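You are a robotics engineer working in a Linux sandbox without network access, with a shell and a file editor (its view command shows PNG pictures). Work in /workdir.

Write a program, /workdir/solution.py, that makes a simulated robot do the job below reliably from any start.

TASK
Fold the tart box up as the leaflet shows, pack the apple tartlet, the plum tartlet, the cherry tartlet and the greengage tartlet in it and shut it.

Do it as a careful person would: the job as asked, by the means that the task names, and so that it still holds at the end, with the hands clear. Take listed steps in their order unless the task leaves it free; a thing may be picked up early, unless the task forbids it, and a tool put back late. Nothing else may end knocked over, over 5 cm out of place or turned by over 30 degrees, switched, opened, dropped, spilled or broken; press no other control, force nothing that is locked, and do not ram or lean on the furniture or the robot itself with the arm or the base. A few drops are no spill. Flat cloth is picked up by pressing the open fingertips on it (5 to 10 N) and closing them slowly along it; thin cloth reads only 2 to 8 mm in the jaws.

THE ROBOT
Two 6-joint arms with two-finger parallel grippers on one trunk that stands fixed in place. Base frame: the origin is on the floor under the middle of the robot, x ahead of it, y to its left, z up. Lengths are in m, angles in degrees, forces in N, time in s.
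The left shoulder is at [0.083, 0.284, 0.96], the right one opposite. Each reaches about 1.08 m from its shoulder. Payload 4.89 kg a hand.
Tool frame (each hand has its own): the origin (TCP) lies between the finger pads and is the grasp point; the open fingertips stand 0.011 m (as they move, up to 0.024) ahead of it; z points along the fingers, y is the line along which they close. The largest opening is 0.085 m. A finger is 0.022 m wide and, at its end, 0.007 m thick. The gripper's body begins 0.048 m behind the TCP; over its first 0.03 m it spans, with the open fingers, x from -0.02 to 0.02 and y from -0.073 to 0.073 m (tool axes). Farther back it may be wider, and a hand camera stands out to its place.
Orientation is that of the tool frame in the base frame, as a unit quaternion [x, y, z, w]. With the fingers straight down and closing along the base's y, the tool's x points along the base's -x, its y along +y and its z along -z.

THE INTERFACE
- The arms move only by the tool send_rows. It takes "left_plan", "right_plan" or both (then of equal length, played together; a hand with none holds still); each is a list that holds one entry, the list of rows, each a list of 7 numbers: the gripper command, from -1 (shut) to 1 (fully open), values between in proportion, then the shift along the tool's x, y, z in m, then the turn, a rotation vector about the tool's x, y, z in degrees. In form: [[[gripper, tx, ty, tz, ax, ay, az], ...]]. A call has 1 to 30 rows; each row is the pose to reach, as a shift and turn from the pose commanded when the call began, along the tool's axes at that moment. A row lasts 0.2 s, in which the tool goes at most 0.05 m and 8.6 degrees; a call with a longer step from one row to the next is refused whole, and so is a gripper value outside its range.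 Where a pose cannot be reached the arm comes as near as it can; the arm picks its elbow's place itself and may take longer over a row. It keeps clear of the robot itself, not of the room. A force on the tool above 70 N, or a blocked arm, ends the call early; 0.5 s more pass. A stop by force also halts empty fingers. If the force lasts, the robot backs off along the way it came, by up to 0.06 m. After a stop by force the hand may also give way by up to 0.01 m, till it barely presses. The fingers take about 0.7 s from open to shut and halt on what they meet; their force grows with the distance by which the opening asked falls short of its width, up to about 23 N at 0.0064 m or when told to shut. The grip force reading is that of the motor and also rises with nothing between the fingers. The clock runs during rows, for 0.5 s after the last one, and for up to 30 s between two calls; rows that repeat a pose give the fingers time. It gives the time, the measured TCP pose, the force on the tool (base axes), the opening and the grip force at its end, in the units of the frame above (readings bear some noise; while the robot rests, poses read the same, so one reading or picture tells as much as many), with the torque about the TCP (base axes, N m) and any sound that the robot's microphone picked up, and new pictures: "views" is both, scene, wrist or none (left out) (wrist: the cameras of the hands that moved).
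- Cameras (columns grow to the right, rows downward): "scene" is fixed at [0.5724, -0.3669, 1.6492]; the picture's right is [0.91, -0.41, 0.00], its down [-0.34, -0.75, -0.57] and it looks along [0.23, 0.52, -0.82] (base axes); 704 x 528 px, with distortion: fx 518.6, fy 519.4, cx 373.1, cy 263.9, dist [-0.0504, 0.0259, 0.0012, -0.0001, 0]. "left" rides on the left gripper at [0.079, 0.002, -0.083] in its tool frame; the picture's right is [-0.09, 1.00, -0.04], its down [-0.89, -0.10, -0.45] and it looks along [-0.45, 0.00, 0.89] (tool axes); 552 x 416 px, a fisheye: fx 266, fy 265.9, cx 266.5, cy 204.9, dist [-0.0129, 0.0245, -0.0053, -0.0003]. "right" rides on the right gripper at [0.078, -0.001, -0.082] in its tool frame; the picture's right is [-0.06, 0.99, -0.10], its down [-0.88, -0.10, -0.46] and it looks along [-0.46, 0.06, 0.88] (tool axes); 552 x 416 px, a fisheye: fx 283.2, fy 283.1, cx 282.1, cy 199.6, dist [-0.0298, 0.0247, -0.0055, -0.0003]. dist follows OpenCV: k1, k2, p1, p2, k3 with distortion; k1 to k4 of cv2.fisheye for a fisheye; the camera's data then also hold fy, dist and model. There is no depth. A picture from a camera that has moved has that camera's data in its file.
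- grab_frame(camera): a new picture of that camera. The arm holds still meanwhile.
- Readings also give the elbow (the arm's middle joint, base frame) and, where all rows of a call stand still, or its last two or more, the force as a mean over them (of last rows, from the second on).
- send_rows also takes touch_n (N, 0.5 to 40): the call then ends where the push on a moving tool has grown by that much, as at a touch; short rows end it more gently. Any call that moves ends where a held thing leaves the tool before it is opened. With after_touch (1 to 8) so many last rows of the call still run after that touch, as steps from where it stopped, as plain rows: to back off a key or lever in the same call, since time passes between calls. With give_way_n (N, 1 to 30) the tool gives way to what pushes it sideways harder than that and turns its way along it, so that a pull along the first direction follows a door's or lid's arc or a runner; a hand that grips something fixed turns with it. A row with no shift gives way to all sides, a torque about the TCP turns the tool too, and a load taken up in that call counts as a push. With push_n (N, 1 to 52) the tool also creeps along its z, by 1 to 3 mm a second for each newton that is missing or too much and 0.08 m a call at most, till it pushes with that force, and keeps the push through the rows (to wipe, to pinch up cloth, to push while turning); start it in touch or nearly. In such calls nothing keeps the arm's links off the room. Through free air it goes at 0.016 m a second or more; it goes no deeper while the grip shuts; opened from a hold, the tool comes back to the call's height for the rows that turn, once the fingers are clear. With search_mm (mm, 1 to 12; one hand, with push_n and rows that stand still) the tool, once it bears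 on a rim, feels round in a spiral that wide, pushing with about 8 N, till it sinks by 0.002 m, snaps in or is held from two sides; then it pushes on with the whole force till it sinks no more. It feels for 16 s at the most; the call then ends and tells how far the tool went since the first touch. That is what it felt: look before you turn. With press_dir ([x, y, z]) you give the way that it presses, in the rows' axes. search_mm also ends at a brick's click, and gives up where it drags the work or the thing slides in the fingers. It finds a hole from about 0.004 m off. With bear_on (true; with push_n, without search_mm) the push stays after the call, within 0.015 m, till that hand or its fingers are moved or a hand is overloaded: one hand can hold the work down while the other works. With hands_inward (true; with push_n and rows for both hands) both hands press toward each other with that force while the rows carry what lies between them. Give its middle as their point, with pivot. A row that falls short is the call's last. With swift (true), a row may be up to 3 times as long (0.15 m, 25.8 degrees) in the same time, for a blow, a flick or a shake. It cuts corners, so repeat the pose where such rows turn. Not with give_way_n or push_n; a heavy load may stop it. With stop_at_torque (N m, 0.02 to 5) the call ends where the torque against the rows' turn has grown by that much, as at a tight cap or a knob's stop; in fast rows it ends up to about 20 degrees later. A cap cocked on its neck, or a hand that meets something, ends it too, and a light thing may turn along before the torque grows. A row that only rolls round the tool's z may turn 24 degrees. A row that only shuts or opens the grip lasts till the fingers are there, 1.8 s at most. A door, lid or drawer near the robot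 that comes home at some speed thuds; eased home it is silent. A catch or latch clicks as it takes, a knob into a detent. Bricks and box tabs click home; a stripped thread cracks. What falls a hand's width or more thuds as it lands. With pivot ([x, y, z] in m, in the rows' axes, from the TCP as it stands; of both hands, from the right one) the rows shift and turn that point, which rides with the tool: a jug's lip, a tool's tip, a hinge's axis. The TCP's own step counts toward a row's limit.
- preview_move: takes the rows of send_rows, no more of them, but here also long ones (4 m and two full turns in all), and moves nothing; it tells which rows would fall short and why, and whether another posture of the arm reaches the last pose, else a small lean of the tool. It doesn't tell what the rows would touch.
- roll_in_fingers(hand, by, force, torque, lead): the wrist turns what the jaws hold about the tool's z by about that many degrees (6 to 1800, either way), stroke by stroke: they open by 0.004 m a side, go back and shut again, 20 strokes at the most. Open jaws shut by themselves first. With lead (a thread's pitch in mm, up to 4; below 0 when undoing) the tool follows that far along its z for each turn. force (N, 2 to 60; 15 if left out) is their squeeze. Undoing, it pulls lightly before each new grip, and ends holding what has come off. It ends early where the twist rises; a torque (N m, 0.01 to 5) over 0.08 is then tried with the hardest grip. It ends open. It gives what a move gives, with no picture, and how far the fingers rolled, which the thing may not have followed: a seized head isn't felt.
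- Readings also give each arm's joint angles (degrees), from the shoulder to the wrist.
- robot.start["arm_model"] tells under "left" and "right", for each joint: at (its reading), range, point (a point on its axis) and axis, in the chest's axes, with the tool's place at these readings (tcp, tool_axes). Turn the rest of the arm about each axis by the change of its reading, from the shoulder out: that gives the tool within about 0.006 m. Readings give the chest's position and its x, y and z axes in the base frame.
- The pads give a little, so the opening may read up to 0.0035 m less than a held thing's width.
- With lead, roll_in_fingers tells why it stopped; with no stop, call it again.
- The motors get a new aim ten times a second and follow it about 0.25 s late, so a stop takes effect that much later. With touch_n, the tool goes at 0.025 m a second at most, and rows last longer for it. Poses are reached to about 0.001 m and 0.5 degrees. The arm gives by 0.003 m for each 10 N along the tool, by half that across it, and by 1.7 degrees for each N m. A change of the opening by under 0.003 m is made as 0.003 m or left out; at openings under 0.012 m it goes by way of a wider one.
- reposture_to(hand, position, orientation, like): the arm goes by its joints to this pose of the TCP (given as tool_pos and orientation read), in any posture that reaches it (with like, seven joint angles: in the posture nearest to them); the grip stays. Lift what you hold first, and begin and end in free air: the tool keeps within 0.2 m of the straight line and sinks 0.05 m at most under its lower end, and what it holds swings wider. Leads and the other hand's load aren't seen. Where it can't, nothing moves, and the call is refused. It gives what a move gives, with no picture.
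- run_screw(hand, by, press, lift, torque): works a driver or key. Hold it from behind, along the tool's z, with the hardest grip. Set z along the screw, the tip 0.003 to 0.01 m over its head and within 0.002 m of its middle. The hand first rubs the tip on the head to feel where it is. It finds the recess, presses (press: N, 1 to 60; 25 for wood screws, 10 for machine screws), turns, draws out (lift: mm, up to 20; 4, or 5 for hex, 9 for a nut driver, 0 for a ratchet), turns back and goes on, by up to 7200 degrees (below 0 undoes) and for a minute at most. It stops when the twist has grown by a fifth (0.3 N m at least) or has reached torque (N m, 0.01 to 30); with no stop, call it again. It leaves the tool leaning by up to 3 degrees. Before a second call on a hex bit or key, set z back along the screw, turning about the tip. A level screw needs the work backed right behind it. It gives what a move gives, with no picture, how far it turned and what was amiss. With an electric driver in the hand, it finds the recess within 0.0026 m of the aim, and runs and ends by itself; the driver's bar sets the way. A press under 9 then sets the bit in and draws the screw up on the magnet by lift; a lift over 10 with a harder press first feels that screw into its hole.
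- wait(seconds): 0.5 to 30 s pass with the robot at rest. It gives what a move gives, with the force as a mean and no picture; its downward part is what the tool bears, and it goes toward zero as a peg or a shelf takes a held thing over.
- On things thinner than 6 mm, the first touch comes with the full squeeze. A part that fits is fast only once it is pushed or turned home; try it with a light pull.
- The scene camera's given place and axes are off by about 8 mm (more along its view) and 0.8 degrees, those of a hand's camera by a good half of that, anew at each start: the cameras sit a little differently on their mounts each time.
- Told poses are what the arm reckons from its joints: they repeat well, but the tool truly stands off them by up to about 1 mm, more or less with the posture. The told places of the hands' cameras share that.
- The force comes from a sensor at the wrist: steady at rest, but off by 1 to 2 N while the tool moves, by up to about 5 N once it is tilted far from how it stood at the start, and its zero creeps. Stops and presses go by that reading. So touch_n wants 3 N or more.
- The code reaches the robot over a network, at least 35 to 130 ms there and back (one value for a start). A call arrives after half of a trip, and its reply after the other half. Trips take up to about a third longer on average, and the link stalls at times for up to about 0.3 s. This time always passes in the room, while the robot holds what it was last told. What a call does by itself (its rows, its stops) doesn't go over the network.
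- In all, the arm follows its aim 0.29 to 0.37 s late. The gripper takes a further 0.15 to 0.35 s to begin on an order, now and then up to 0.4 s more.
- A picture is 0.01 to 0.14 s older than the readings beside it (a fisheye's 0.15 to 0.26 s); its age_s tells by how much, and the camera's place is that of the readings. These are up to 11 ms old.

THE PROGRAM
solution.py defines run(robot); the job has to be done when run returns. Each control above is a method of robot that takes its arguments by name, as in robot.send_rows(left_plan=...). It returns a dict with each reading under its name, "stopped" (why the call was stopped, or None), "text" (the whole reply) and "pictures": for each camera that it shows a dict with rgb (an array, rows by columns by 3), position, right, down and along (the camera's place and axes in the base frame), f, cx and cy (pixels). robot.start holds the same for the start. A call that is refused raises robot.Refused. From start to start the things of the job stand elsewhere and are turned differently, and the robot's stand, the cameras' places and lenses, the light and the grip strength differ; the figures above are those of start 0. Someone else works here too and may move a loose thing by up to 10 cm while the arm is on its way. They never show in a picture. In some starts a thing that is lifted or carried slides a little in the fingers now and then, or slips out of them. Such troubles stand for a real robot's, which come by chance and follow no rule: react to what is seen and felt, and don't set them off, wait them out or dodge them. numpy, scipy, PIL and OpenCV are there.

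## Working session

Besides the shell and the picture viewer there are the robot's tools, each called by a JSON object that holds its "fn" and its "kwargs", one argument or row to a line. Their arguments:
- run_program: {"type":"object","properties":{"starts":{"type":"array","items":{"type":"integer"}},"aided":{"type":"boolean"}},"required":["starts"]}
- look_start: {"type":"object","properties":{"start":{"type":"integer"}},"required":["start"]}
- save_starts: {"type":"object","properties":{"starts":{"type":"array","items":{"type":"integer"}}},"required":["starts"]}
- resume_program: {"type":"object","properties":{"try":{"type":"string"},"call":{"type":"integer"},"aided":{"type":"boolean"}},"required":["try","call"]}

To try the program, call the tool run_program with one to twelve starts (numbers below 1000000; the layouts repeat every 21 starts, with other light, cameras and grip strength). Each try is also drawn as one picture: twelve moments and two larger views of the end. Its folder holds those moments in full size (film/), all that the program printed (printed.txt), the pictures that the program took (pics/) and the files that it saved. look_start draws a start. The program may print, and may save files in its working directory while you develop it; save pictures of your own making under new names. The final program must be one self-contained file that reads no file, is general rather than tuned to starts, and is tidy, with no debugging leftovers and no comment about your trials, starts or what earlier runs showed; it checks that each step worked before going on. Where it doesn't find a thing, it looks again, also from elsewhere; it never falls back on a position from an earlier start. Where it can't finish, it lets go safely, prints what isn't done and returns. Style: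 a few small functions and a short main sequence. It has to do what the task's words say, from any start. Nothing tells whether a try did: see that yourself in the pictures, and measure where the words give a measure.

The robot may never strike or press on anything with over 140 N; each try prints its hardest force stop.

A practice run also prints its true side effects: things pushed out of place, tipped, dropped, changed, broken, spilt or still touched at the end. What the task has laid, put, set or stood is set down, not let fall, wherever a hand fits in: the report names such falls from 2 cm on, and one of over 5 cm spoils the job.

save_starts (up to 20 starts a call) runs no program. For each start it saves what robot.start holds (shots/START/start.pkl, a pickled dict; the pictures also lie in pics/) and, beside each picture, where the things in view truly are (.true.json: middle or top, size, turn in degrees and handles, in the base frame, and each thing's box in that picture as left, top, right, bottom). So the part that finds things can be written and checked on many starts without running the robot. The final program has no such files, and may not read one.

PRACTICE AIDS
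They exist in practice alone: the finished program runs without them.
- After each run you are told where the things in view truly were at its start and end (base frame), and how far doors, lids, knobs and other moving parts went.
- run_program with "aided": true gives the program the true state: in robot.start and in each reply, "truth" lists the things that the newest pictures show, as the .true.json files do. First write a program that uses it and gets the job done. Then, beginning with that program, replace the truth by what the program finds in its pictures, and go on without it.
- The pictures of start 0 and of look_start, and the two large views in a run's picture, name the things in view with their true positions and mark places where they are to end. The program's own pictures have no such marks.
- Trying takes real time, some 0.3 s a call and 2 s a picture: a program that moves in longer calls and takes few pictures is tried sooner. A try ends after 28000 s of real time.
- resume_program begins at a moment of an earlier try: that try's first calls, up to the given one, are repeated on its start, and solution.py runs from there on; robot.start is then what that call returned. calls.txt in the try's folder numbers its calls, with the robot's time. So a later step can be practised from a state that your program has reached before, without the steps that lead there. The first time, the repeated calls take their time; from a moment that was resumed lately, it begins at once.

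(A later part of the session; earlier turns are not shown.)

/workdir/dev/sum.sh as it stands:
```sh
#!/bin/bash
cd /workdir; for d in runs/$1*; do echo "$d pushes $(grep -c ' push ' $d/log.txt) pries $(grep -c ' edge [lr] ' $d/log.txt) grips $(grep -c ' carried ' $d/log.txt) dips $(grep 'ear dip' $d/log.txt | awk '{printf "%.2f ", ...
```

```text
truly, parts that move: tart box right side turns from 90 (shut) to 0 (open) degrees: -0 at the start, -0 to 145.8 on the way, 89.7 at the end; tart box right front ear turns from 90 (shut) to 0 (open) degrees: -0 at the start, -26.6 to 146.8 on the way, 89.6 at the end; tart box right back ear turns from 90 (shut) to 0 (open) degrees: 0 at the start, -26.6 to 148 on the way, 89.4 at the end; tart box front wall turns from 90 (shut) to 0 (open) degrees: -0 at the start, -0.1 to 91.3 on the way, 89.5 at the end; tart box wall top turns from 90 (shut) to 0 (open) degrees: -0 at the start, -0 to 93.9 on the way, 92.5 at the end; tart box inner wall turns from 90 (shut) to 0 (open) degrees: 0 at the start, -0.7 to 122 on the way, 86.7 at the end; tart box back wall turns from 90 (shut) to 0 (open) degrees: -0 at the start, -2.6 to 90.5 on the way, 87.5 at the end; tart box right lid wing turns from 90 (shut) to 0 (open) degrees: 0 at the start, 0 to 151.4 on the way, 88.7 at the end

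start 21: the program ran to its end; ended at 954 s after 382 calls; force stops 0; side effects: none; picture: runs/067_start21/film.png
truly, at the start (base frame, m): tart box middle [0.833, 0.425, 0.74], turned -178.0 degrees; apple tartlet middle [0.957, -0.135, 0.761], turned -59.0 degrees; tart box inside top [0.833, 0.424, 0.742], turned -178.0 degrees; plum tartlet middle [0.842, -0.204, 0.761], turned -137.0 degrees; cherry tartlet middle [0.939, -0.214, 0.761], turned 58.0 degrees; greengage tartlet middle [0.892, -0.118, 0.761], turned -175.0 degrees; tart box right back ear middle [0.731, 0.313, 0.74], turned to 0.0 degrees (shut 90.0, open 0.0); tart box right side middle [0.728, 0.422, 0.74], turned to -0.0 degrees (shut 90.0, open 0.0); tart box back wall middle [0.836, 0.315, 0.74], turned to -0.0 degrees (shut 90.0, open 0.0); tart box right lid wing middle [0.744, 0.205, 0.74], turned to 0.0 degrees (shut 90.0, open 0.0); tart box lid middle [0.839, 0.211, 0.74], turned to 0.0 degrees (shut 90.0, open 0.0); tart box right front ear middle [0.725, 0.532, 0.74], turned to -0.0 degrees (shut 90.0, open 0.0); tart box front wall middle [0.83, 0.535, 0.74], turned to -0.0 degrees (shut 90.0, open 0.0); tart box left back ear middle [0.94, 0.319, 0.74], turned to 0.0 degrees (shut 90.0, open 0.0); tart box left side middle [0.937, 0.428, 0.74], turned to -0.0 degrees (shut 90.0, open 0.0); tart box wall top middle [0.829, 0.564, 0.74], turned to -0.0 degrees (shut 90.0, open 0.0)
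truly, at the end (base frame, m): tart box middle [0.777, 0.091, 0.74], turned 1.0 degrees; tart box inside top [0.777, 0.092, 0.742], turned 1.0 degrees; tart box lid middle [0.777, 0.097, 0.788], turned to 93.6 degrees (shut 90.0, open 0.0); tart box wall top middle [0.779, 0.01, 0.791], turned to 92.4 degrees (shut 90.0, open 0.0); tart box inner wall middle [0.779, 0.013, 0.766], turned to 86.8 degrees (shut 90.0, open 0.0); tart box right lid wing middle [0.853, 0.096, 0.768], turned to 88.0 degrees (shut 90.0, open 0.0); tart box lid flap middle [0.779, 0.017, 0.764], turned to 86.4 degrees (shut 90.0, open 0.0); tart box front wall middle [0.779, 0.006, 0.766], turned to 89.5 degrees (shut 90.0, open 0.0); tart box right side middle [0.857, 0.092, 0.766], turned to 89.7 degrees (shut 90.0, open 0.0); tart box left front ear middle [0.73, 0.008, 0.766], turned to 89.6 degrees (shut 90.0, open 0.0); tart box left lid wing middle [0.703, 0.092, 0.768], turned to 89.7 degrees (shut 90.0, open 0.0); tart box left side middle [0.699, 0.089, 0.766], turned to 90.1 degrees (shut 90.0, open 0.0); tart box right back ear middle [0.826, 0.173, 0.766], turned to 89.5 degrees (shut 90.0, open 0.0); tart box back wall middle [0.776, 0.175, 0.766], turned to 88.8 degrees (shut 90.0, open 0.0); tart box left back ear middle [0.725, 0.17, 0.766], turned to 89.5 degrees (shut 90.0, open 0.0); pastry board middle [0.915, -0.159, 0.745], turned -30.0 degrees
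truly, parts that move: tart box right back ear turns from 90 (shut) to 0 (open) degrees: 0 at the start, -27.9 to 148.9 on the way, 89.5 at the end; tart box right side turns from 90 (shut) to 0 (open) degrees: -0 at the start, -0 to 146.8 on the way, 89.7 at the end; tart box back wall turns from 90 (shut) to 0 (open) degrees: -0 at the start, -0.5 to 90.5 on the way, 88.8 at the end; tart box right lid wing turns from 90 (shut) to 0 (open) degrees: 0 at the start, 0 to 149.6 on the way, 88 at the end; tart box lid turns from 90 (shut) to 0 (open) degrees: 0 at the start, -0.7 to 93.6 on the way, 93.6 at the end; tart box right front ear turns from 90 (shut) to 0 (open) degrees: -0 at the start, -27.9 to 146.8 on the way, 89.6 at the end; tart box front wall turns from 90 (shut) to 0 (open) degrees: -0 at the start, -0.1 to 90.6 on the way, 89.5 at the end; tart box left back ear turns from 90 (shut) to 0 (open) degrees: 0 at the start, -32.4 to 148.1 on the way, 89.5 at the end

start 34: the program ran to its end; ended at 866 s after 344 calls; force stops 0; side effects: none; picture: runs/067_start34/film.png
truly, at the start (base frame, m): tart box middle [0.809, 0.498, 0.74], turned -176.0 degrees; apple tartlet middle [0.815, -0.041, 0.76], turned 76.0 degrees; tart box inside top [0.809, 0.497, 0.741], turned -176.0 degrees; plum tartlet middle [0.925, -0.091, 0.76], turned 19.0 degrees; cherry tartlet middle [0.875, 0.004, 0.76], turned -30.0 degrees; greengage tartlet middle [0.963, -0.029, 0.76], turned 10.0 degrees; tart box right lid wing middle [0.73, 0.275, 0.74], turned to 0.0 degrees (shut 90.0, open 0.0); tart box right back ear middle [0.712, 0.382, 0.74], turned to 0.0 degrees (shut 90.0, open 0.0); tart box right side middle [0.705, 0.491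, 0.74], turned to -0.0 degrees (shut 90.0, open 0.0); tart box lid middle [0.824, 0.285, 0.74], turned to 0.0 degrees (shut 90.0, open 0.0); tart box back wall middle [0.817, 0.389, 0.74], turned to -0.0 degrees (shut 90.0, open 0.0); tart box lid flap middle [0.831, 0.185, 0.74], turned to 0.0 degrees (shut 90.0, open 0.0); tart box right front ear middle [0.697, 0.601, 0.74], turned to -0.0 degrees (shut 90.0, open 0.0)
truly, at the end (base frame, m): tart box middle [0.675, 0.183, 0.74], turned 5.0 degrees; tart box inside top [0.674, 0.185, 0.741], turned 5.0 degrees; tart box lid middle [0.674, 0.19, 0.787], turned to 94.7 degrees (shut 90.0, open 0.0); tart box wall top middle [0.682, 0.103, 0.79], turned to 92.4 degrees (shut 90.0, open 0.0); tart box right lid wing middle [0.749, 0.195, 0.767], turned to 88.3 degrees (shut 90.0, open 0.0); tart box inner wall middle [0.681, 0.107, 0.765], turned to 86.8 degrees (shut 90.0, open 0.0); tart box lid flap middle [0.681, 0.111, 0.763], turned to 85.0 degrees (shut 90.0, open 0.0); tart box front wall middle [0.682, 0.099, 0.765], turned to 89.5 degrees (shut 90.0, open 0.0); tart box right side middle [0.753, 0.19, 0.765], turned to 89.7 degrees (shut 90.0, open 0.0); tart box left front ear middle [0.632, 0.098, 0.765], turned to 89.6 degrees (shut 90.0, open 0.0); tart box left lid wing middle [0.6, 0.182, 0.767], turned to 88.9 degrees (shut 90.0, open 0.0); tart box left side middle [0.596, 0.177, 0.765], turned to 89.7 degrees (shut 90.0, open 0.0); tart box right back ear middle [0.718, 0.268, 0.765], turned to 89.5 degrees (shut 90.0, open 0.0); tart box back wall middle [0.667, 0.268, 0.765], turned to 87.7 degrees (shut 90.0, open 0.0); tart box left back ear middle [0.617, 0.26, 0.765], turned to 89.5 degrees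 (shut 90.0, open 0.0); pastry board middle [0.903, -0.032, 0.744], turned 66.0 degrees
truly, parts that move: tart box right lid wing turns from 90 (shut) to 0 (open) degrees: 0 at the start, 0 to 150.8 on the way, 88.3 at the end; tart box right back ear turns from 90 (shut) to 0 (open) degrees: 0 at the start, -21.9 to 147.2 on the way, 89.5 at the end; tart box right side turns from 90 (shut) to 0 (open) degrees: -0 at the start, -0 to 144.1 on the way, 89.7 at the end; tart box lid turns from 90 (shut) to 0 (open) degrees: 0 at the start, -0.4 to 94.7 on the way, 94.7 at the end; tart box back wall turns from 90 (shut) to 0 (open) degrees: -0 at the start, -0.1 to 90.5 on the way, 87.7 at the end; tart box lid flap turns from 90 (shut) to 0 (open) degrees: 0 at the start, 0 to 117.3 on the way, 85 at the end; tart box right front ear turns from 90 (shut) to 0 (open) degrees: -0 at the start, -21.9 to 145.1 on the way, 89.6 at the end; tart box left lid wing turns from 90 (shut) to 0 (open) degrees: 0 at the start, 0 to 151.9 on the way, 88.9 at the end

start 23: the program ran to its end; ended at 770 s after 319 calls; force stops 0; side effects: none; picture: runs/067_start23/film.png
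truly, at the start (base frame, m): tart box middle [0.796, 0.131, 0.747], turned 15.0 degrees; apple tartlet middle [0.872, -0.261, 0.769], turned 123.0 degrees; tart box inside top [0.796, 0.133, 0.748], turned 15.0 degrees; plum tartlet middle [0.818, -0.388, 0.769], turned 68.0 degrees; cherry tartlet middle [0.898, -0.338, 0.769], turned -4.0 degrees; greengage tartlet middle [0.785, -0.304, 0.769], turned 113.0 degrees; tart box left back ear middle [0.667, 0.208, 0.747], turned to 0.0 degrees (shut 90.0, open 0.0); tart box left side middle [0.696, 0.103, 0.747], turned to -0.0 degrees (shut 90.0, open 0.0); tart box left lid wing middle [0.648, 0.315, 0.747], turned to 0.0 degrees (shut 90.0, open 0.0); tart box back wall middle [0.767, 0.237, 0.747], turned to -0.0 degrees (shut 90.0, open 0.0); tart box left front ear middle [0.725, -0.003, 0.747], turned to -0.0 degrees (shut 90.0, open 0.0); tart box lid middle [0.739, 0.337, 0.747], turned to 0.0 degrees (shut 90.0, open 0.0); pastry board middle [0.859, -0.312, 0.752], turned -66.0 degrees; tart box lid flap middle [0.713, 0.434, 0.747], turned to 0.0 degrees (shut 90.0, open 0.0); tart box front wall middle [0.826, 0.025, 0.747], turned to -0.0 degrees (shut 90.0, open 0.0); tart box wall top middle [0.833, -0.003, 0.747], turned to -0.0 degrees (shut 90.0, open 0.0)
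truly, at the end (base frame, m): tart box middle [0.761, 0.051, 0.747], turned -4.0 degrees; tart box inside top [0.761, 0.053, 0.748], turned -4.0 degrees; tart box lid middle [0.761, 0.058, 0.794], turned to 94.7 degrees (shut 90.0, open 0.0); tart box wall top middle [0.755, -0.03, 0.798], turned to 92.6 degrees (shut 90.0, open 0.0); tart box inner wall middle [0.756, -0.026, 0.772], turned to 86.6 degrees (shut 90.0, open 0.0); tart box right lid wing middle [0.836, 0.051, 0.775], turned to 88.0 degrees (shut 90.0, open 0.0); tart box lid flap middle [0.756, -0.022, 0.77], turned to 85.0 degrees (shut 90.0, open 0.0); tart box front wall middle [0.755, -0.033, 0.772], turned to 89.5 degrees (shut 90.0, open 0.0); tart box right side middle [0.839, 0.046, 0.772], turned to 89.7 degrees (shut 90.0, open 0.0); tart box left front ear middle [0.706, -0.027, 0.772], turned to 89.6 degrees (shut 90.0, open 0.0); tart box left lid wing middle [0.686, 0.06, 0.775], turned to 88.3 degrees (shut 90.0, open 0.0); tart box left side middle [0.682, 0.056, 0.772], turned to 89.7 degrees (shut 90.0, open 0.0); tart box back wall middle [0.766, 0.136, 0.772], turned to 87.7 degrees (shut 90.0, open 0.0); tart box left back ear middle [0.715, 0.135, 0.772], turned to 89.5 degrees (shut 90.0, open 0.0); leaflet middle [1.076, 0.048, 0.878], turned -103.0 degrees; pastry board middle [0.859, -0.312, 0.752], turned -66.0 degrees
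truly, parts that move: tart box left back ear turns from 90 (shut) to 0 (open) degrees: 0 at the start, -27.9 to 145 on the way, 89.5 at the end; tart box left side turns from 90 (shut) to 0 (open) degrees: -0 at the start, -0 to 146.7 on the way, 89.7 at the end; tart box left lid wing turns from 90 (shut) to 0 (open) degrees: 0 at the start, 0 to 150.5 on the way, 88.3 at the end; tart box back wall turns from 90 (shut) to 0 (open) degrees: -0 at the start, -0.1 to 90.5 on the way, 87.7 at the end; tart box left front ear turns from 90 (shut) to 0 (open) degrees: -0 at the start, -27.9 to 143 on the way, 89.6 at the end; tart box lid turns from 90 (shut) to 0 (open) degrees: 0 at the start, -0.6 to 94.7 on the way, 94.7 at the end; tart box lid flap turns from 90 (shut) to 0 (open) degrees: 0 at the start, 0 to 115.8 on the way, 85 at the end; tart box front wall turns from 90 (shut) to 0 (open) degrees: -0 at the start, -0.1 to 91.9 on the way, 89.5 at the end

start 24: the program ran to its end; ended at 190 s after 77 calls; force stops 0; side effects: tart box is still touched; picture: runs/067_start24/film.png
truly, at the start (base frame, m): tart box middle [0.806, -0.045, 0.743], turned 47.0 degrees; apple tartlet middle [0.753, -0.342, 0.765], turned -92.0 degrees; tart box inside top [0.805, -0.044, 0.745], turned 47.0 degrees; plum tartlet middle [0.718, -0.234, 0.765], turned 122.0 degrees; cherry tartlet middle [0.643, -0.266, 0.765], turned -14.0 degrees; greengage tartlet middle [0.664, -0.351, 0.765], turned 101.0 degrees; tart box left back ear middle [0.655, -0.046, 0.743], turned to 0.0 degrees (shut 90.0, open 0.0); tart box left lid wing middle [0.583, 0.036, 0.743], turned to 0.0 degrees (shut 90.0, open 0.0); tart box back wall middle [0.726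, 0.03, 0.743], turned to -0.0 degrees (shut 90.0, open 0.0); tart box lid middle [0.65, 0.102, 0.743], turned to -0.0 degrees (shut 90.0, open 0.0); tart box left side middle [0.734, -0.121, 0.743], turned to -0.0 degrees (shut 90.0, open 0.0); tart box lid flap middle [0.578, 0.171, 0.743], turned to -0.0 degrees (shut 90.0, open 0.0); tart box right lid wing middle [0.713, 0.173, 0.743], turned to 0.0 degrees (shut 90.0, open 0.0); tart box right back ear middle [0.798, 0.106, 0.743], turned to 0.0 degrees (shut 90.0, open 0.0); pastry board middle [0.705, -0.287, 0.748], turned -166.0 degrees; tart box right side middle [0.878, 0.031, 0.743], turned to -0.0 degrees (shut 90.0, open 0.0)
truly, at the end (base frame, m): tart box middle [0.684, 0.077, 0.743], turned 2.0 degrees; tart box inside top [0.684, 0.079, 0.745], turned 2.0 degrees; plum tartlet middle [0.718, -0.234, 0.765], turned 122.0 degrees; cherry tartlet middle [0.643, -0.266, 0.765], turned -14.0 degrees; greengage tartlet middle [0.664, -0.351, 0.765], turned 101.0 degrees; tart box front wall middle [0.688, -0.032, 0.743], turned to 0.1 degrees (shut 90.0, open 0.0); tart box right side middle [0.789, 0.081, 0.743], turned to 0.0 degrees (shut 90.0, open 0.0); tart box wall top middle [0.689, -0.061, 0.743], turned to -0.1 degrees (shut 90.0, open 0.0); tart box inner wall middle [0.69, -0.09, 0.743], turned to -0.1 degrees (shut 90.0, open 0.0); tart box right front ear middle [0.792, -0.029, 0.743], turned to 0.0 degrees (shut 90.0, open 0.0); tart box left front ear middle [0.583, -0.036, 0.743], turned to 0.0 degrees (shut 90.0, open 0.0); tart box left side middle [0.58, 0.074, 0.743], turned to 0.1 degrees (shut 90.0, open 0.0); tart box right back ear middle [0.785, 0.19, 0.743], turned to 0.1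 degrees (shut 90.0, open 0.0); tart box back wall middle [0.681, 0.187, 0.743], turned to 0.0 degrees (shut 90.0, open 0.0); tart box left back ear middle [0.576, 0.183, 0.743], turned to -0.0 degrees (shut 90.0, open 0.0); tart box right lid wing middle [0.771, 0.298, 0.743], turned to 0.0 degrees (shut 90.0, open 0.0)
truly, parts that move: tart box left back ear turns from 90 (shut) to 0 (open) degrees: 0 at the start, 0 to 0 on the way, -0 at the end; tart box left lid wing turns from 90 (shut) to 0 (open) degrees: 0 at the start, -0.1 to 0 on the way, -0.1 at the end; tart box back wall turns from 90 (shut) to 0 (open) degrees: -0 at the start, -0 to 0.1 on the way, 0 at the end; tart box lid turns from 90 (shut) to 0 (open) degrees: -0 at the start, -0.1 to -0 on the way, -0 at the end; tart box left side turns from 90 (shut) to 0 (open) degrees: -0 at the start, -0 to 0.1 on the way, 0.1 at the end; tart box lid flap turns from 90 (shut) to 0 (open) degrees: -0 at the start, -0 to -0 on the way, 0 at the end; tart box right lid wing turns from 90 (shut) to 0 (open) degrees: 0 at the start, 0 to 0 on the way, 0 at the end; tart box right back ear turns from 90 (shut) to 0 (open) degrees: 0 at the start, 0 to 0.1 on the way, 0.1 at the end

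start 26: the program ran to its end; ended at 173 s after 76 calls; force stops 0; side effects: tart box is still touched; picture: runs/067_start26/film.png
truly, at the start (base frame, m): tart box middle [0.812, 0.378, 0.737], turned 23.0 degrees; apple tartlet middle [0.953, 0.02, 0.757], turned 134.0 degrees; tart box inside top [0.812, 0.38, 0.738], turned 23.0 degrees; plum tartlet middle [1.022, 0.0, 0.757], turned -158.0 degrees; cherry tartlet middle [0.903, -0.041, 0.757], turned -2.0 degrees; greengage tartlet middle [0.955, -0.125, 0.757], turned 21.0 degrees; tart box left side middle [0.716, 0.338, 0.737], turned to -0.0 degrees (shut 90.0, open 0.0); tart box left back ear middle [0.674, 0.439, 0.737], turned to 0.0 degrees (shut 90.0, open 0.0); tart box left front ear middle [0.759, 0.237, 0.737], turned to -0.0 degrees (shut 90.0, open 0.0); tart box left lid wing middle [0.641, 0.542, 0.737], turned to 0.0 degrees (shut 90.0, open 0.0); tart box back wall middle [0.77, 0.48, 0.737], turned to -0.0 degrees (shut 90.0, open 0.0); tart box front wall middle [0.855, 0.277, 0.737], turned to -0.0 degrees (shut 90.0, open 0.0); tart box lid middle [0.729, 0.576, 0.737], turned to -0.0 degrees (shut 90.0, open 0.0); tart box wall top middle [0.866, 0.251, 0.737], turned to -0.0 degrees (shut 90.0, open 0.0); tart box inner wall middle [0.877, 0.224, 0.737], turned to -0.0 degrees (shut 90.0, open 0.0); tart box right side middle [0.909, 0.419, 0.737], turned to -0.0 degrees (shut 90.0, open 0.0)
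truly, at the end (base frame, m): tart box middle [0.76, 0.2, 0.737], turned 5.0 degrees; apple tartlet middle [0.953, 0.02, 0.757], turned 134.0 degrees; tart box inside top [0.76, 0.201, 0.738], turned 5.0 degrees; plum tartlet middle [1.022, 0.0, 0.757], turned -158.0 degrees; cherry tartlet middle [0.903, -0.041, 0.757], turned -2.0 degrees; greengage tartlet middle [0.955, -0.125, 0.757], turned 21.0 degrees; tart box front wall middle [0.77, 0.09, 0.737], turned to 0.0 degrees (shut 90.0, open 0.0); tart box right side middle [0.864, 0.21, 0.737], turned to 0.3 degrees (shut 90.0, open 0.0); tart box wall top middle [0.773, 0.062, 0.737], turned to -0.0 degrees (shut 90.0, open 0.0); tart box inner wall middle [0.776, 0.033, 0.737], turned to -0.0 degrees (shut 90.0, open 0.0); tart box right front ear middle [0.875, 0.1, 0.737], turned to 0.0 degrees (shut 90.0, open 0.0); tart box left front ear middle [0.666, 0.08, 0.737], turned to -0.0 degrees (shut 90.0, open 0.0); tart box left side middle [0.656, 0.19, 0.737], turned to -0.0 degrees (shut 90.0, open 0.0); tart box right back ear middle [0.854, 0.318, 0.737], turned to 0.0 degrees (shut 90.0, open 0.0); tart box back wall middle [0.75, 0.309, 0.737], turned to 0.0 degrees (shut 90.0, open 0.0); tart box left back ear middle [0.646, 0.299, 0.737], turned to -0.0 degrees (shut 90.0, open 0.0)
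truly, parts that move: tart box left side turns from 90 (shut) to 0 (open) degrees: -0 at the start, -0 to -0 on the way, -0 at the end; tart box left back ear turns from 90 (shut) to 0 (open) degrees: 0 at the start, 0 to 0 on the way, -0 at the end; tart box left front ear turns from 90 (shut) to 0 (open) degrees: -0 at the start, -0 to -0 on the way, -0 at the end; tart box left lid wing turns from 90 (shut) to 0 (open) degrees: 0 at the start, 0 to 0 on the way, -0 at the end; tart box back wall turns from 90 (shut) to 0 (open) degrees: -0 at the start, -0 to -0 on the way, 0 at the end; tart box front wall turns from 90 (shut) to 0 (open) degrees: -0 at the start, -0 to -0 on the way, 0 at the end; tart box lid turns from 90 (shut) to 0 (open) degrees: -0 at the start, -0 to -0 on the way, 0 at the end; tart box wall top turns from 90 (shut) to 0 (open) degrees: -0 at the start, -0 to -0 on the way, -0 at the end

start 29: the program ran to its end; ended at 796 s after 327 calls; force stops 0; side effects: cherry tartlet broken; picture: runs/067_start29/film.png
truly, at the start (base frame, m): tart box middle [0.815, 0.09, 0.734], turned 34.0 degrees; apple tartlet middle [0.9, -0.331, 0.755], turned -69.0 degrees; tart box inside top [0.814, 0.091, 0.736], turned 34.0 degrees; plum tartlet middle [0.881, -0.164, 0.755], turned -128.0 degrees; cherry tartlet middle [0.956, -0.212, 0.755], turned -158.0 degrees; greengage tartlet middle [0.835, -0.28, 0.755], turned -172.0 degrees; tart box left back ear middle [0.667, 0.123, 0.734], turned to 0.0 degrees (shut 90.0, open 0.0); tart box left lid wing middle [0.616, 0.219, 0.734], turned to 0.0 degrees (shut 90.0, open 0.0); tart box left side middle [0.727, 0.032, 0.734], turned to 0.0 degrees (shut 90.0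, open 0.0); tart box back wall middle [0.754, 0.181, 0.734], turned to -0.0 degrees (shut 90.0, open 0.0); tart box lid middle [0.696, 0.268, 0.734], turned to -0.0 degrees (shut 90.0, open 0.0); tart box left front ear middle [0.789, -0.06, 0.734], turned to -0.0 degrees (shut 90.0, open 0.0); tart box lid flap middle [0.641, 0.351, 0.734], turned to 0.0 degrees (shut 90.0, open 0.0); tart box right back ear middle [0.841, 0.239, 0.734], turned to 0.0 degrees (shut 90.0, open 0.0); tart box right lid wing middle [0.773, 0.323, 0.734], turned to 0.0 degrees (shut 90.0, open 0.0); tart box front wall middle [0.875, -0.002, 0.734], turned to -0.0 degrees (shut 90.0, open 0.0)
truly, at the end (base frame, m): tart box middle [0.749, 0.047, 0.734], turned -5.0 degrees; tart box inside top [0.749, 0.049, 0.736], turned -5.0 degrees; tart box lid middle [0.75, 0.054, 0.782], turned to 94.6 degrees (shut 90.0, open 0.0); tart box wall top middle [0.743, -0.034, 0.785], turned to 92.5 degrees (shut 90.0, open 0.0); tart box inner wall middle [0.743, -0.03, 0.76], turned to 86.7 degrees (shut 90.0, open 0.0); tart box lid flap middle [0.743, -0.025, 0.758], turned to 85.2 degrees (shut 90.0, open 0.0); tart box right lid wing middle [0.825, 0.046, 0.762], turned to 88.0 degrees (shut 90.0, open 0.0); tart box front wall middle [0.743, -0.037, 0.76], turned to 89.5 degrees (shut 90.0, open 0.0); tart box right side middle [0.828, 0.041, 0.76], turned to 89.7 degrees (shut 90.0, open 0.0); tart box left front ear middle [0.693, -0.03, 0.76], turned to 89.6 degrees (shut 90.0, open 0.0); tart box left lid wing middle [0.675, 0.058, 0.762], turned to 88.6 degrees (shut 90.0, open 0.0); tart box left side middle [0.67, 0.053, 0.76], turned to 89.7 degrees (shut 90.0, open 0.0); tart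 box back wall middle [0.756, 0.132, 0.76], turned to 87.6 degrees (shut 90.0, open 0.0); tart box left back ear middle [0.705, 0.132, 0.76], turned to 89.5 degrees (shut 90.0, open 0.0); pastry board middle [0.893, -0.247, 0.739], turned -28.0 degrees; leaflet middle [1.161, 0.177, 0.866], turned -102.0 degrees
truly, parts that move: tart box left back ear turns from 90 (shut) to 0 (open) degrees: 0 at the start, -27.9 to 146.2 on the way, 89.5 at the end; tart box left lid wing turns from 90 (shut) to 0 (open) degrees: 0 at the start, -1.1 to 150.9 on the way, 88.6 at the end; tart box left side turns from 90 (shut) to 0 (open) degrees: 0 at the start, 0 to 146.8 on the way, 89.7 at the end; tart box back wall turns from 90 (shut) to 0 (open) degrees: -0 at the start, -0.1 to 90.5 on the way, 87.6 at the end; tart box lid turns from 90 (shut) to 0 (open) degrees: -0 at the start, -0.5 to 94.6 on the way, 94.6 at the end; tart box left front ear turns from 90 (shut) to 0 (open) degrees: -0 at the start, -27.9 to 146.5 on the way, 89.6 at the end; tart box lid flap turns from 90 (shut) to 0 (open) degrees: 0 at the start, 0 to 117 on the way, 85.2 at the end; tart box right back ear turns from 90 (shut) to 0 (open) degrees: 0 at the start, -27.9 to 147.1 on the way, 89.5 at the end

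start 36: the program ran to its end; ended at 799 s after 332 calls; force stops 0; side effects: none; picture: runs/067_start36/film.png
truly, at the start (base frame, m): tart box middle [0.755, 0.265, 0.749], turned -18.0 degrees; apple tartlet middle [0.757, -0.187, 0.77], turned 18.0 degrees; tart box inside top [0.755, 0.266, 0.751], turned -18.0 degrees; plum tartlet middle [0.839, -0.228, 0.77], turned 91.0 degrees; cherry tartlet middle [0.809, -0.107, 0.77], turned 94.0 degrees; greengage tartlet middle [0.888, -0.121, 0.77], turned -79.0 degrees; tart box left front ear middle [0.621, 0.193, 0.749], turned to -0.0 degrees (shut 90.0, open 0.0); tart box left side middle [0.655, 0.297, 0.749], turned to -0.0 degrees (shut 90.0, open 0.0); tart box front wall middle [0.72, 0.161, 0.749], turned to -0.0 degrees (shut 90.0, open 0.0); tart box wall top middle [0.712, 0.133, 0.749], turned to -0.0 degrees (shut 90.0, open 0.0); tart box left back ear middle [0.689, 0.401, 0.749], turned to 0.0 degrees (shut 90.0, open 0.0); pastry board middle [0.823, -0.157, 0.754], turned 146.0 degrees; tart box inner wall middle [0.703, 0.106, 0.749], turned to 0.0 degrees (shut 90.0, open 0.0); tart box back wall middle [0.789, 0.369, 0.749], turned to -0.0 degrees (shut 90.0, open 0.0)
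truly, at the end (base frame, m): tart box middle [0.718, 0.147, 0.749], turned 6.0 degrees; tart box inside top [0.718, 0.149, 0.751], turned 6.0 degrees; tart box lid middle [0.718, 0.153, 0.797], turned to 93.2 degrees (shut 90.0, open 0.0); tart box wall top middle [0.726, 0.066, 0.8], turned to 90.9 degrees (shut 90.0, open 0.0); tart box inner wall middle [0.726, 0.07, 0.775], turned to 88.3 degrees (shut 90.0, open 0.0); tart box right lid wing middle [0.793, 0.158, 0.777], turned to 88.4 degrees (shut 90.0, open 0.0); tart box lid flap middle [0.726, 0.074, 0.773], turned to 86.9 degrees (shut 90.0, open 0.0); tart box front wall middle [0.727, 0.063, 0.775], turned to 89.4 degrees (shut 90.0, open 0.0); tart box right side middle [0.797, 0.155, 0.775], turned to 89.5 degrees (shut 90.0, open 0.0); tart box left front ear middle [0.677, 0.062, 0.775], turned to 89.6 degrees (shut 90.0, open 0.0); tart box left lid wing middle [0.644, 0.143, 0.777], turned to 89.0 degrees (shut 90.0, open 0.0); tart box left side middle [0.64, 0.139, 0.775], turned to 89.5 degrees (shut 90.0, open 0.0); tart box right back ear middle [0.761, 0.233, 0.775], turned to 89.6 degrees (shut 90.0, open 0.0); tart box back wall middle [0.71, 0.231, 0.775], turned to 89.2 degrees (shut 90.0, open 0.0); tart box left back ear middle [0.66, 0.223, 0.775], turned to 89.6 degrees (shut 90.0, open 0.0); pastry board middle [0.823, -0.157, 0.754], turned 146.0 degrees
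truly, parts that move: tart box left front ear turns from 90 (shut) to 0 (open) degrees: -0 at the start, -28.4 to 145.6 on the way, 89.6 at the end; tart box left side turns from 90 (shut) to 0 (open) degrees: -0 at the start, -0 to 147 on the way, 89.5 at the end; tart box front wall turns from 90 (shut) to 0 (open) degrees: -0 at the start, -0.1 to 90.6 on the way, 89.4 at the end; tart box wall top turns from 90 (shut) to 0 (open) degrees: -0 at the start, -0 to 92 on the way, 90.9 at the end; tart box left back ear turns from 90 (shut) to 0 (open) degrees: 0 at the start, -28.3 to 146.6 on the way, 89.6 at the end; tart box inner wall turns from 90 (shut) to 0 (open) degrees: 0 at the start, 0 to 124.2 on the way, 88.3 at the end; tart box back wall turns from 90 (shut) to 0 (open) degrees: -0 at the start, -0.1 to 90.5 on the way, 89.2 at the end; tart box left lid wing turns from 90 (shut) to 0 (open) degrees: 0 at the start, 0 to 151.7 on the way, 89 at the end

start 37: the program ran to its end; ended at 923 s after 370 calls; force stops 0; side effects: none; picture: runs/067_start37/film.png
truly, at the start (base frame, m): tart box middle [0.772, 0.359, 0.739], turned 46.0 degrees; apple tartlet middle [0.942, -0.089, 0.759], turned 175.0 degrees; tart box inside top [0.771, 0.36, 0.741], turned 46.0 degrees; plum tartlet middle [1.015, -0.03, 0.759], turned 84.0 degrees; cherry tartlet middle [0.952, 0.048, 0.759], turned 83.0 degrees; greengage tartlet middle [0.892, -0.023, 0.759], turned 96.0 degrees; tart box left back ear middle [0.621, 0.359, 0.739], turned to 0.0 degrees (shut 90.0, open 0.0); tart box back wall middle [0.693, 0.435, 0.739], turned to -0.0 degrees (shut 90.0, open 0.0); tart box left lid wing middle [0.55, 0.442, 0.739], turned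 to 0.0 degrees (shut 90.0, open 0.0); tart box lid middle [0.617, 0.507, 0.739], turned to -0.0 degrees (shut 90.0, open 0.0); tart box left side middle [0.699, 0.283, 0.739], turned to 0.0 degrees (shut 90.0, open 0.0); tart box right back ear middle [0.766, 0.51, 0.739], turned to 0.0 degrees (shut 90.0, open 0.0); tart box right lid wing middle [0.68, 0.578, 0.739], turned to 0.0 degrees (shut 90.0, open 0.0); tart box lid flap middle [0.545, 0.577, 0.739], turned to 0.0 degrees (shut 90.0, open 0.0); tart box right side middle [0.844, 0.434, 0.739], turned to -0.0 degrees (shut 90.0, open 0.0); tart box left front ear middle [0.779, 0.207, 0.739], turned to -0.0 degrees (shut 90.0, open 0.0)
truly, at the end (base frame, m): tart box middle [0.733, 0.148, 0.739], turned 6.0 degrees; tart box inside top [0.732, 0.149, 0.741], turned 6.0 degrees; tart box lid middle [0.732, 0.154, 0.787], turned to 93.4 degrees (shut 90.0, open 0.0); tart box wall top middle [0.741, 0.067, 0.79], turned to 92.4 degrees (shut 90.0, open 0.0); tart box inner wall middle [0.74, 0.071, 0.765], turned to 86.8 degrees (shut 90.0, open 0.0); tart box right lid wing middle [0.807, 0.159, 0.767], turned to 88.0 degrees (shut 90.0, open 0.0); tart box lid flap middle [0.74, 0.075, 0.763], turned to 86.5 degrees (shut 90.0, open 0.0); tart box front wall middle [0.741, 0.064, 0.765], turned to 89.5 degrees (shut 90.0, open 0.0); tart box right side middle [0.811, 0.156, 0.765], turned to 89.7 degrees (shut 90.0, open 0.0); tart box left front ear middle [0.691, 0.062, 0.765], turned to 89.6 degrees (shut 90.0, open 0.0); tart box left lid wing middle [0.658, 0.144, 0.767], turned to 88.6 degrees (shut 90.0, open 0.0); tart box left side middle [0.654, 0.14, 0.765], turned to 89.5 degrees (shut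 90.0, open 0.0); tart box back wall middle [0.724, 0.232, 0.765], turned to 88.9 degrees (shut 90.0, open 0.0); tart box left back ear middle [0.674, 0.223, 0.765], turned to 89.5 degrees (shut 90.0, open 0.0); pastry board middle [0.955, -0.005, 0.744], turned 42.0 degrees
truly, parts that move: tart box left back ear turns from 90 (shut) to 0 (open) degrees: 0 at the start, -32 to 147.6 on the way, 89.5 at the end; tart box back wall turns from 90 (shut) to 0 (open) degrees: -0 at the start, -0.1 to 90.5 on the way, 88.9 at the end; tart box left lid wing turns from 90 (shut) to 0 (open) degrees: 0 at the start, -0.4 to 150.9 on the way, 88.6 at the end; tart box lid turns from 90 (shut) to 0 (open) degrees: -0 at the start, -0.4 to 93.4 on the way, 93.4 at the end; tart box left side turns from 90 (shut) to 0 (open) degrees: 0 at the start, -0.4 to 147.8 on the way, 89.5 at the end; tart box right back ear turns from 90 (shut) to 0 (open) degrees: 0 at the start, -27.9 to 148.5 on the way, 89.5 at the end; tart box right lid wing turns from 90 (shut) to 0 (open) degrees: 0 at the start, 0 to 149.5 on the way, 88 at the end; tart box lid flap turns from 90 (shut) to 0 (open) degrees: 0 at the start, 0 to 117 on the way, 86.5 at the end

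start 39: the program ran to its end; ended at 788 s after 335 calls; force stops 0; side effects: none; picture: runs/067_start39/film.png
truly, at the start (base frame, m): tart box middle [0.752, 0.286, 0.748], turned 42.0 degrees; apple tartlet middle [0.822, 0.003, 0.768], turned -9.0 degrees; tart box inside top [0.75, 0.287, 0.749], turned 42.0 degrees; plum tartlet middle [0.804, -0.1, 0.768], turned 17.0 degrees; cherry tartlet middle [0.872, -0.044, 0.768], turned 166.0 degrees; greengage tartlet middle [0.735, -0.055, 0.768], turned 50.0 degrees; tart box left back ear middle [0.601, 0.297, 0.748], turned to 0.0 degrees (shut 90.0, open 0.0); tart box left lid wing middle [0.536, 0.384, 0.748], turned to 0.0 degrees (shut 90.0, open 0.0); pastry board middle [0.822, -0.057, 0.752], turned 128.0 degrees; tart box back wall middle [0.678, 0.367, 0.748], turned to -0.0 degrees (shut 90.0, open 0.0); tart box lid middle [0.608, 0.445, 0.748], turned to -0.0 degrees (shut 90.0, open 0.0); tart box left side middle [0.674, 0.216, 0.748], turned to -0.0 degrees (shut 90.0, open 0.0); tart box lid flap middle [0.542, 0.519, 0.748], turned to 0.0 degrees (shut 90.0, open 0.0); tart box right lid wing middle [0.676, 0.51, 0.748], turned to 0.0 degrees (shut 90.0, open 0.0); tart box right back ear middle [0.756, 0.437, 0.748], turned to 0.0 degrees (shut 90.0, open 0.0); tart box left front ear middle [0.747, 0.134, 0.748], turned to -0.0 degrees (shut 90.0, open 0.0)
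truly, at the end (base frame, m): tart box middle [0.697, 0.183, 0.748], turned 7.0 degrees; tart box inside top [0.697, 0.185, 0.749], turned 7.0 degrees; tart box lid middle [0.696, 0.188, 0.795], turned to 92.1 degrees (shut 90.0, open 0.0); tart box wall top middle [0.706, 0.103, 0.799], turned to 91.4 degrees (shut 90.0, open 0.0); tart box inner wall middle [0.706, 0.106, 0.773], turned to 87.8 degrees (shut 90.0, open 0.0); tart box lid flap middle [0.705, 0.11, 0.771], turned to 88.2 degrees (shut 90.0, open 0.0); tart box right lid wing middle [0.771, 0.194, 0.775], turned to 88.0 degrees (shut 90.0, open 0.0); tart box front wall middle [0.707, 0.099, 0.773], turned to 89.4 degrees (shut 90.0, open 0.0); tart box right side middle [0.776, 0.192, 0.773], turned to 89.5 degrees (shut 90.0, open 0.0); tart box left front ear middle [0.657, 0.097, 0.773], turned to 89.6 degrees (shut 90.0, open 0.0); tart box left lid wing middle [0.622, 0.177, 0.775], turned to 89.4 degrees (shut 90.0, open 0.0); tart box left side middle [0.618, 0.174, 0.773], turned to 89.5 degrees (shut 90.0, open 0.0); tart box back wall middle [0.687, 0.267, 0.773], turned to 90.3 degrees (shut 90.0, open 0.0); tart box right back ear middle [0.738, 0.269, 0.773], turned to 89.8 degrees (shut 90.0, open 0.0); tart box left back ear middle [0.637, 0.258, 0.773], turned to 89.8 degrees (shut 90.0, open 0.0); pastry board middle [0.822, -0.057, 0.752], turned 128.0 degrees
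truly, parts that move: tart box left back ear turns from 90 (shut) to 0 (open) degrees: 0 at the start, -38.3 to 147.2 on the way, 89.8 at the end; tart box left lid wing turns from 90 (shut) to 0 (open) degrees: 0 at the start, -1.1 to 152.4 on the way, 89.4 at the end; tart box back wall turns from 90 (shut) to 0 (open) degrees: -0 at the start, -0.3 to 90.5 on the way, 90.3 at the end; tart box lid turns from 90 (shut) to 0 (open) degrees: -0 at the start, -0.5 to 92.1 on the way, 92.1 at the end; tart box left side turns from 90 (shut) to 0 (open) degrees: -0 at the start, -0.1 to 149.3 on the way, 89.5 at the end; tart box lid flap turns from 90 (shut) to 0 (open) degrees: 0 at the start, 0 to 116.3 on the way, 88.2 at the end; tart box right lid wing turns from 90 (shut) to 0 (open) degrees: 0 at the start, 0 to 149.8 on the way, 88 at the end; tart box right back ear turns from 90 (shut) to 0 (open) degrees: 0 at the start, -27.9 to 148.4 on the way, 89.8 at the end
```

```bash
cd /workdir && dev/sum.sh 067 150
```

```text
runs/067_start11 pushes 4 pries 6 grips 6 dips 0.21 0.28 0.31 0.37  shut 1.00 
#382 980s == done shut_lid true [-1.4 -1.6  0.2] 0.1 tilt 0 BW=88 FW=90 IW=87 LBE=89 LFE=90 LLW=89 LS=90 L=93 LF=87 RLW=89 RS=90 WT=92
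runs/067_start14 pushes 1 pries 2 grips 0 dips  shut 
#44 116s    > ['stops so far: 1, the hardest at 70 N', 'stopped in row 5 (left hand): the force on the tool passed its limit at 70 N (the readings are
#44 116s FAILED fold_sides Trouble('the left hand was stopped in row 5 (left hand): the force on the tool passed its limit at 70 N (the readings are f
runs/067_start21 pushes 4 pries 6 grips 5 dips 0.36 0.43 0.27 0.36  shut 1.00 
#382 953s == done shut_lid true [-1.4  0.8 -0.8] -0.9 tilt 0 BW=89 FW=90 IW=87 LBE=90 LFE=90 LLW=90 LS=90 L=94 LF=86 RBE=90 RLW=88 RS=90 WT=92
runs/067_start23 pushes 2 pries 6 grips 4 dips 0.46 0.48 0.31 0.40  shut 1.00 
#319 770s == done shut_lid true [-1.  -1.5  0.8] -0.3 tilt 0 BW=88 FW=90 IW=87 LBE=90 LFE=90 LLW=88 LS=90 L=95 LF=85 RLW=88 RS=90 WT=93
runs/067_start24 pushes 3 pries 5 grips 0 dips  shut 
#74 190s FAILED fold_sides Trouble('a panel slips off the fingers') 
runs/067_start26 pushes 3 pries 5 grips 0 dips  shut 
#73 172s FAILED fold_sides Trouble('a panel slips off the fingers') 
runs/067_start29 pushes 2 pries 6 grips 4 dips 0.38 0.44 0.34 0.39  shut 1.00 
#327 796s == done shut_lid true [-0.3 -1.6 -0.5] 0.1 tilt 0 BW=88 FW=90 IW=87 LBE=90 LFE=90 LLW=89 LS=90 L=95 LF=85 RLW=88 RS=90 WT=92
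runs/067_start34 pushes 3 pries 6 grips 4 dips 0.46 0.53 0.36 0.46  shut 1.00 
#344 865s == done shut_lid true [-1.4 -2.4  0.4] 0.1 tilt 0 BW=88 FW=90 IW=87 LBE=90 LFE=90 LLW=89 LS=90 L=95 LF=85 RBE=90 RLW=88 RS=90 WT=92
runs/067_start36 pushes 1 pries 6 grips 4 dips 0.69 0.53 0.51 0.48  shut 1.00 
#332 799s == done shut_lid true [ 0.3 -1.9 -0.1] 0.4 tilt 0 BW=89 FW=89 IW=88 LBE=90 LFE=90 LLW=89 LS=90 L=93 LF=87 RBE=90 RLW=88 RS=90 WT=91
runs/067_start37 pushes 2 pries 6 grips 6 dips 0.41 0.44 0.34 0.42  shut 1.00 
#370 923s == done shut_lid true [-0.6 -1.2 -0.1] -0.2 tilt 0 BW=89 FW=90 IW=87 LBE=90 LFE=90 LLW=89 LS=90 L=93 LF=86 RLW=88 RS=90 WT=92
runs/067_start39 pushes 2 pries 6 grips 4 dips 0.32 0.37 0.27 0.29  shut 1.00 
#335 788s == done shut_lid true [-0.2  0.6  0.4] -0.0 tilt 0 BW=90 FW=89 IW=88 LBE=90 LFE=90 LLW=89 LS=90 L=92 LF=88 RBE=90 RLW=88 RS=90 WT=91
runs/067_start7 pushes 1 pries 6 grips 4 dips 0.36 0.44 0.32 0.36  shut 1.00 
#327 793s == done shut_lid true [ 0.2 -1.1 -0. ] -0.3 tilt 0 BW=88 FW=90 IW=87 LBE=90 LFE=90 LLW=88 LS=90 L=95 LF=85 RBE=90 RLW=88 RS=90 WT=92
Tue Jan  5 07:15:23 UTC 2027
```

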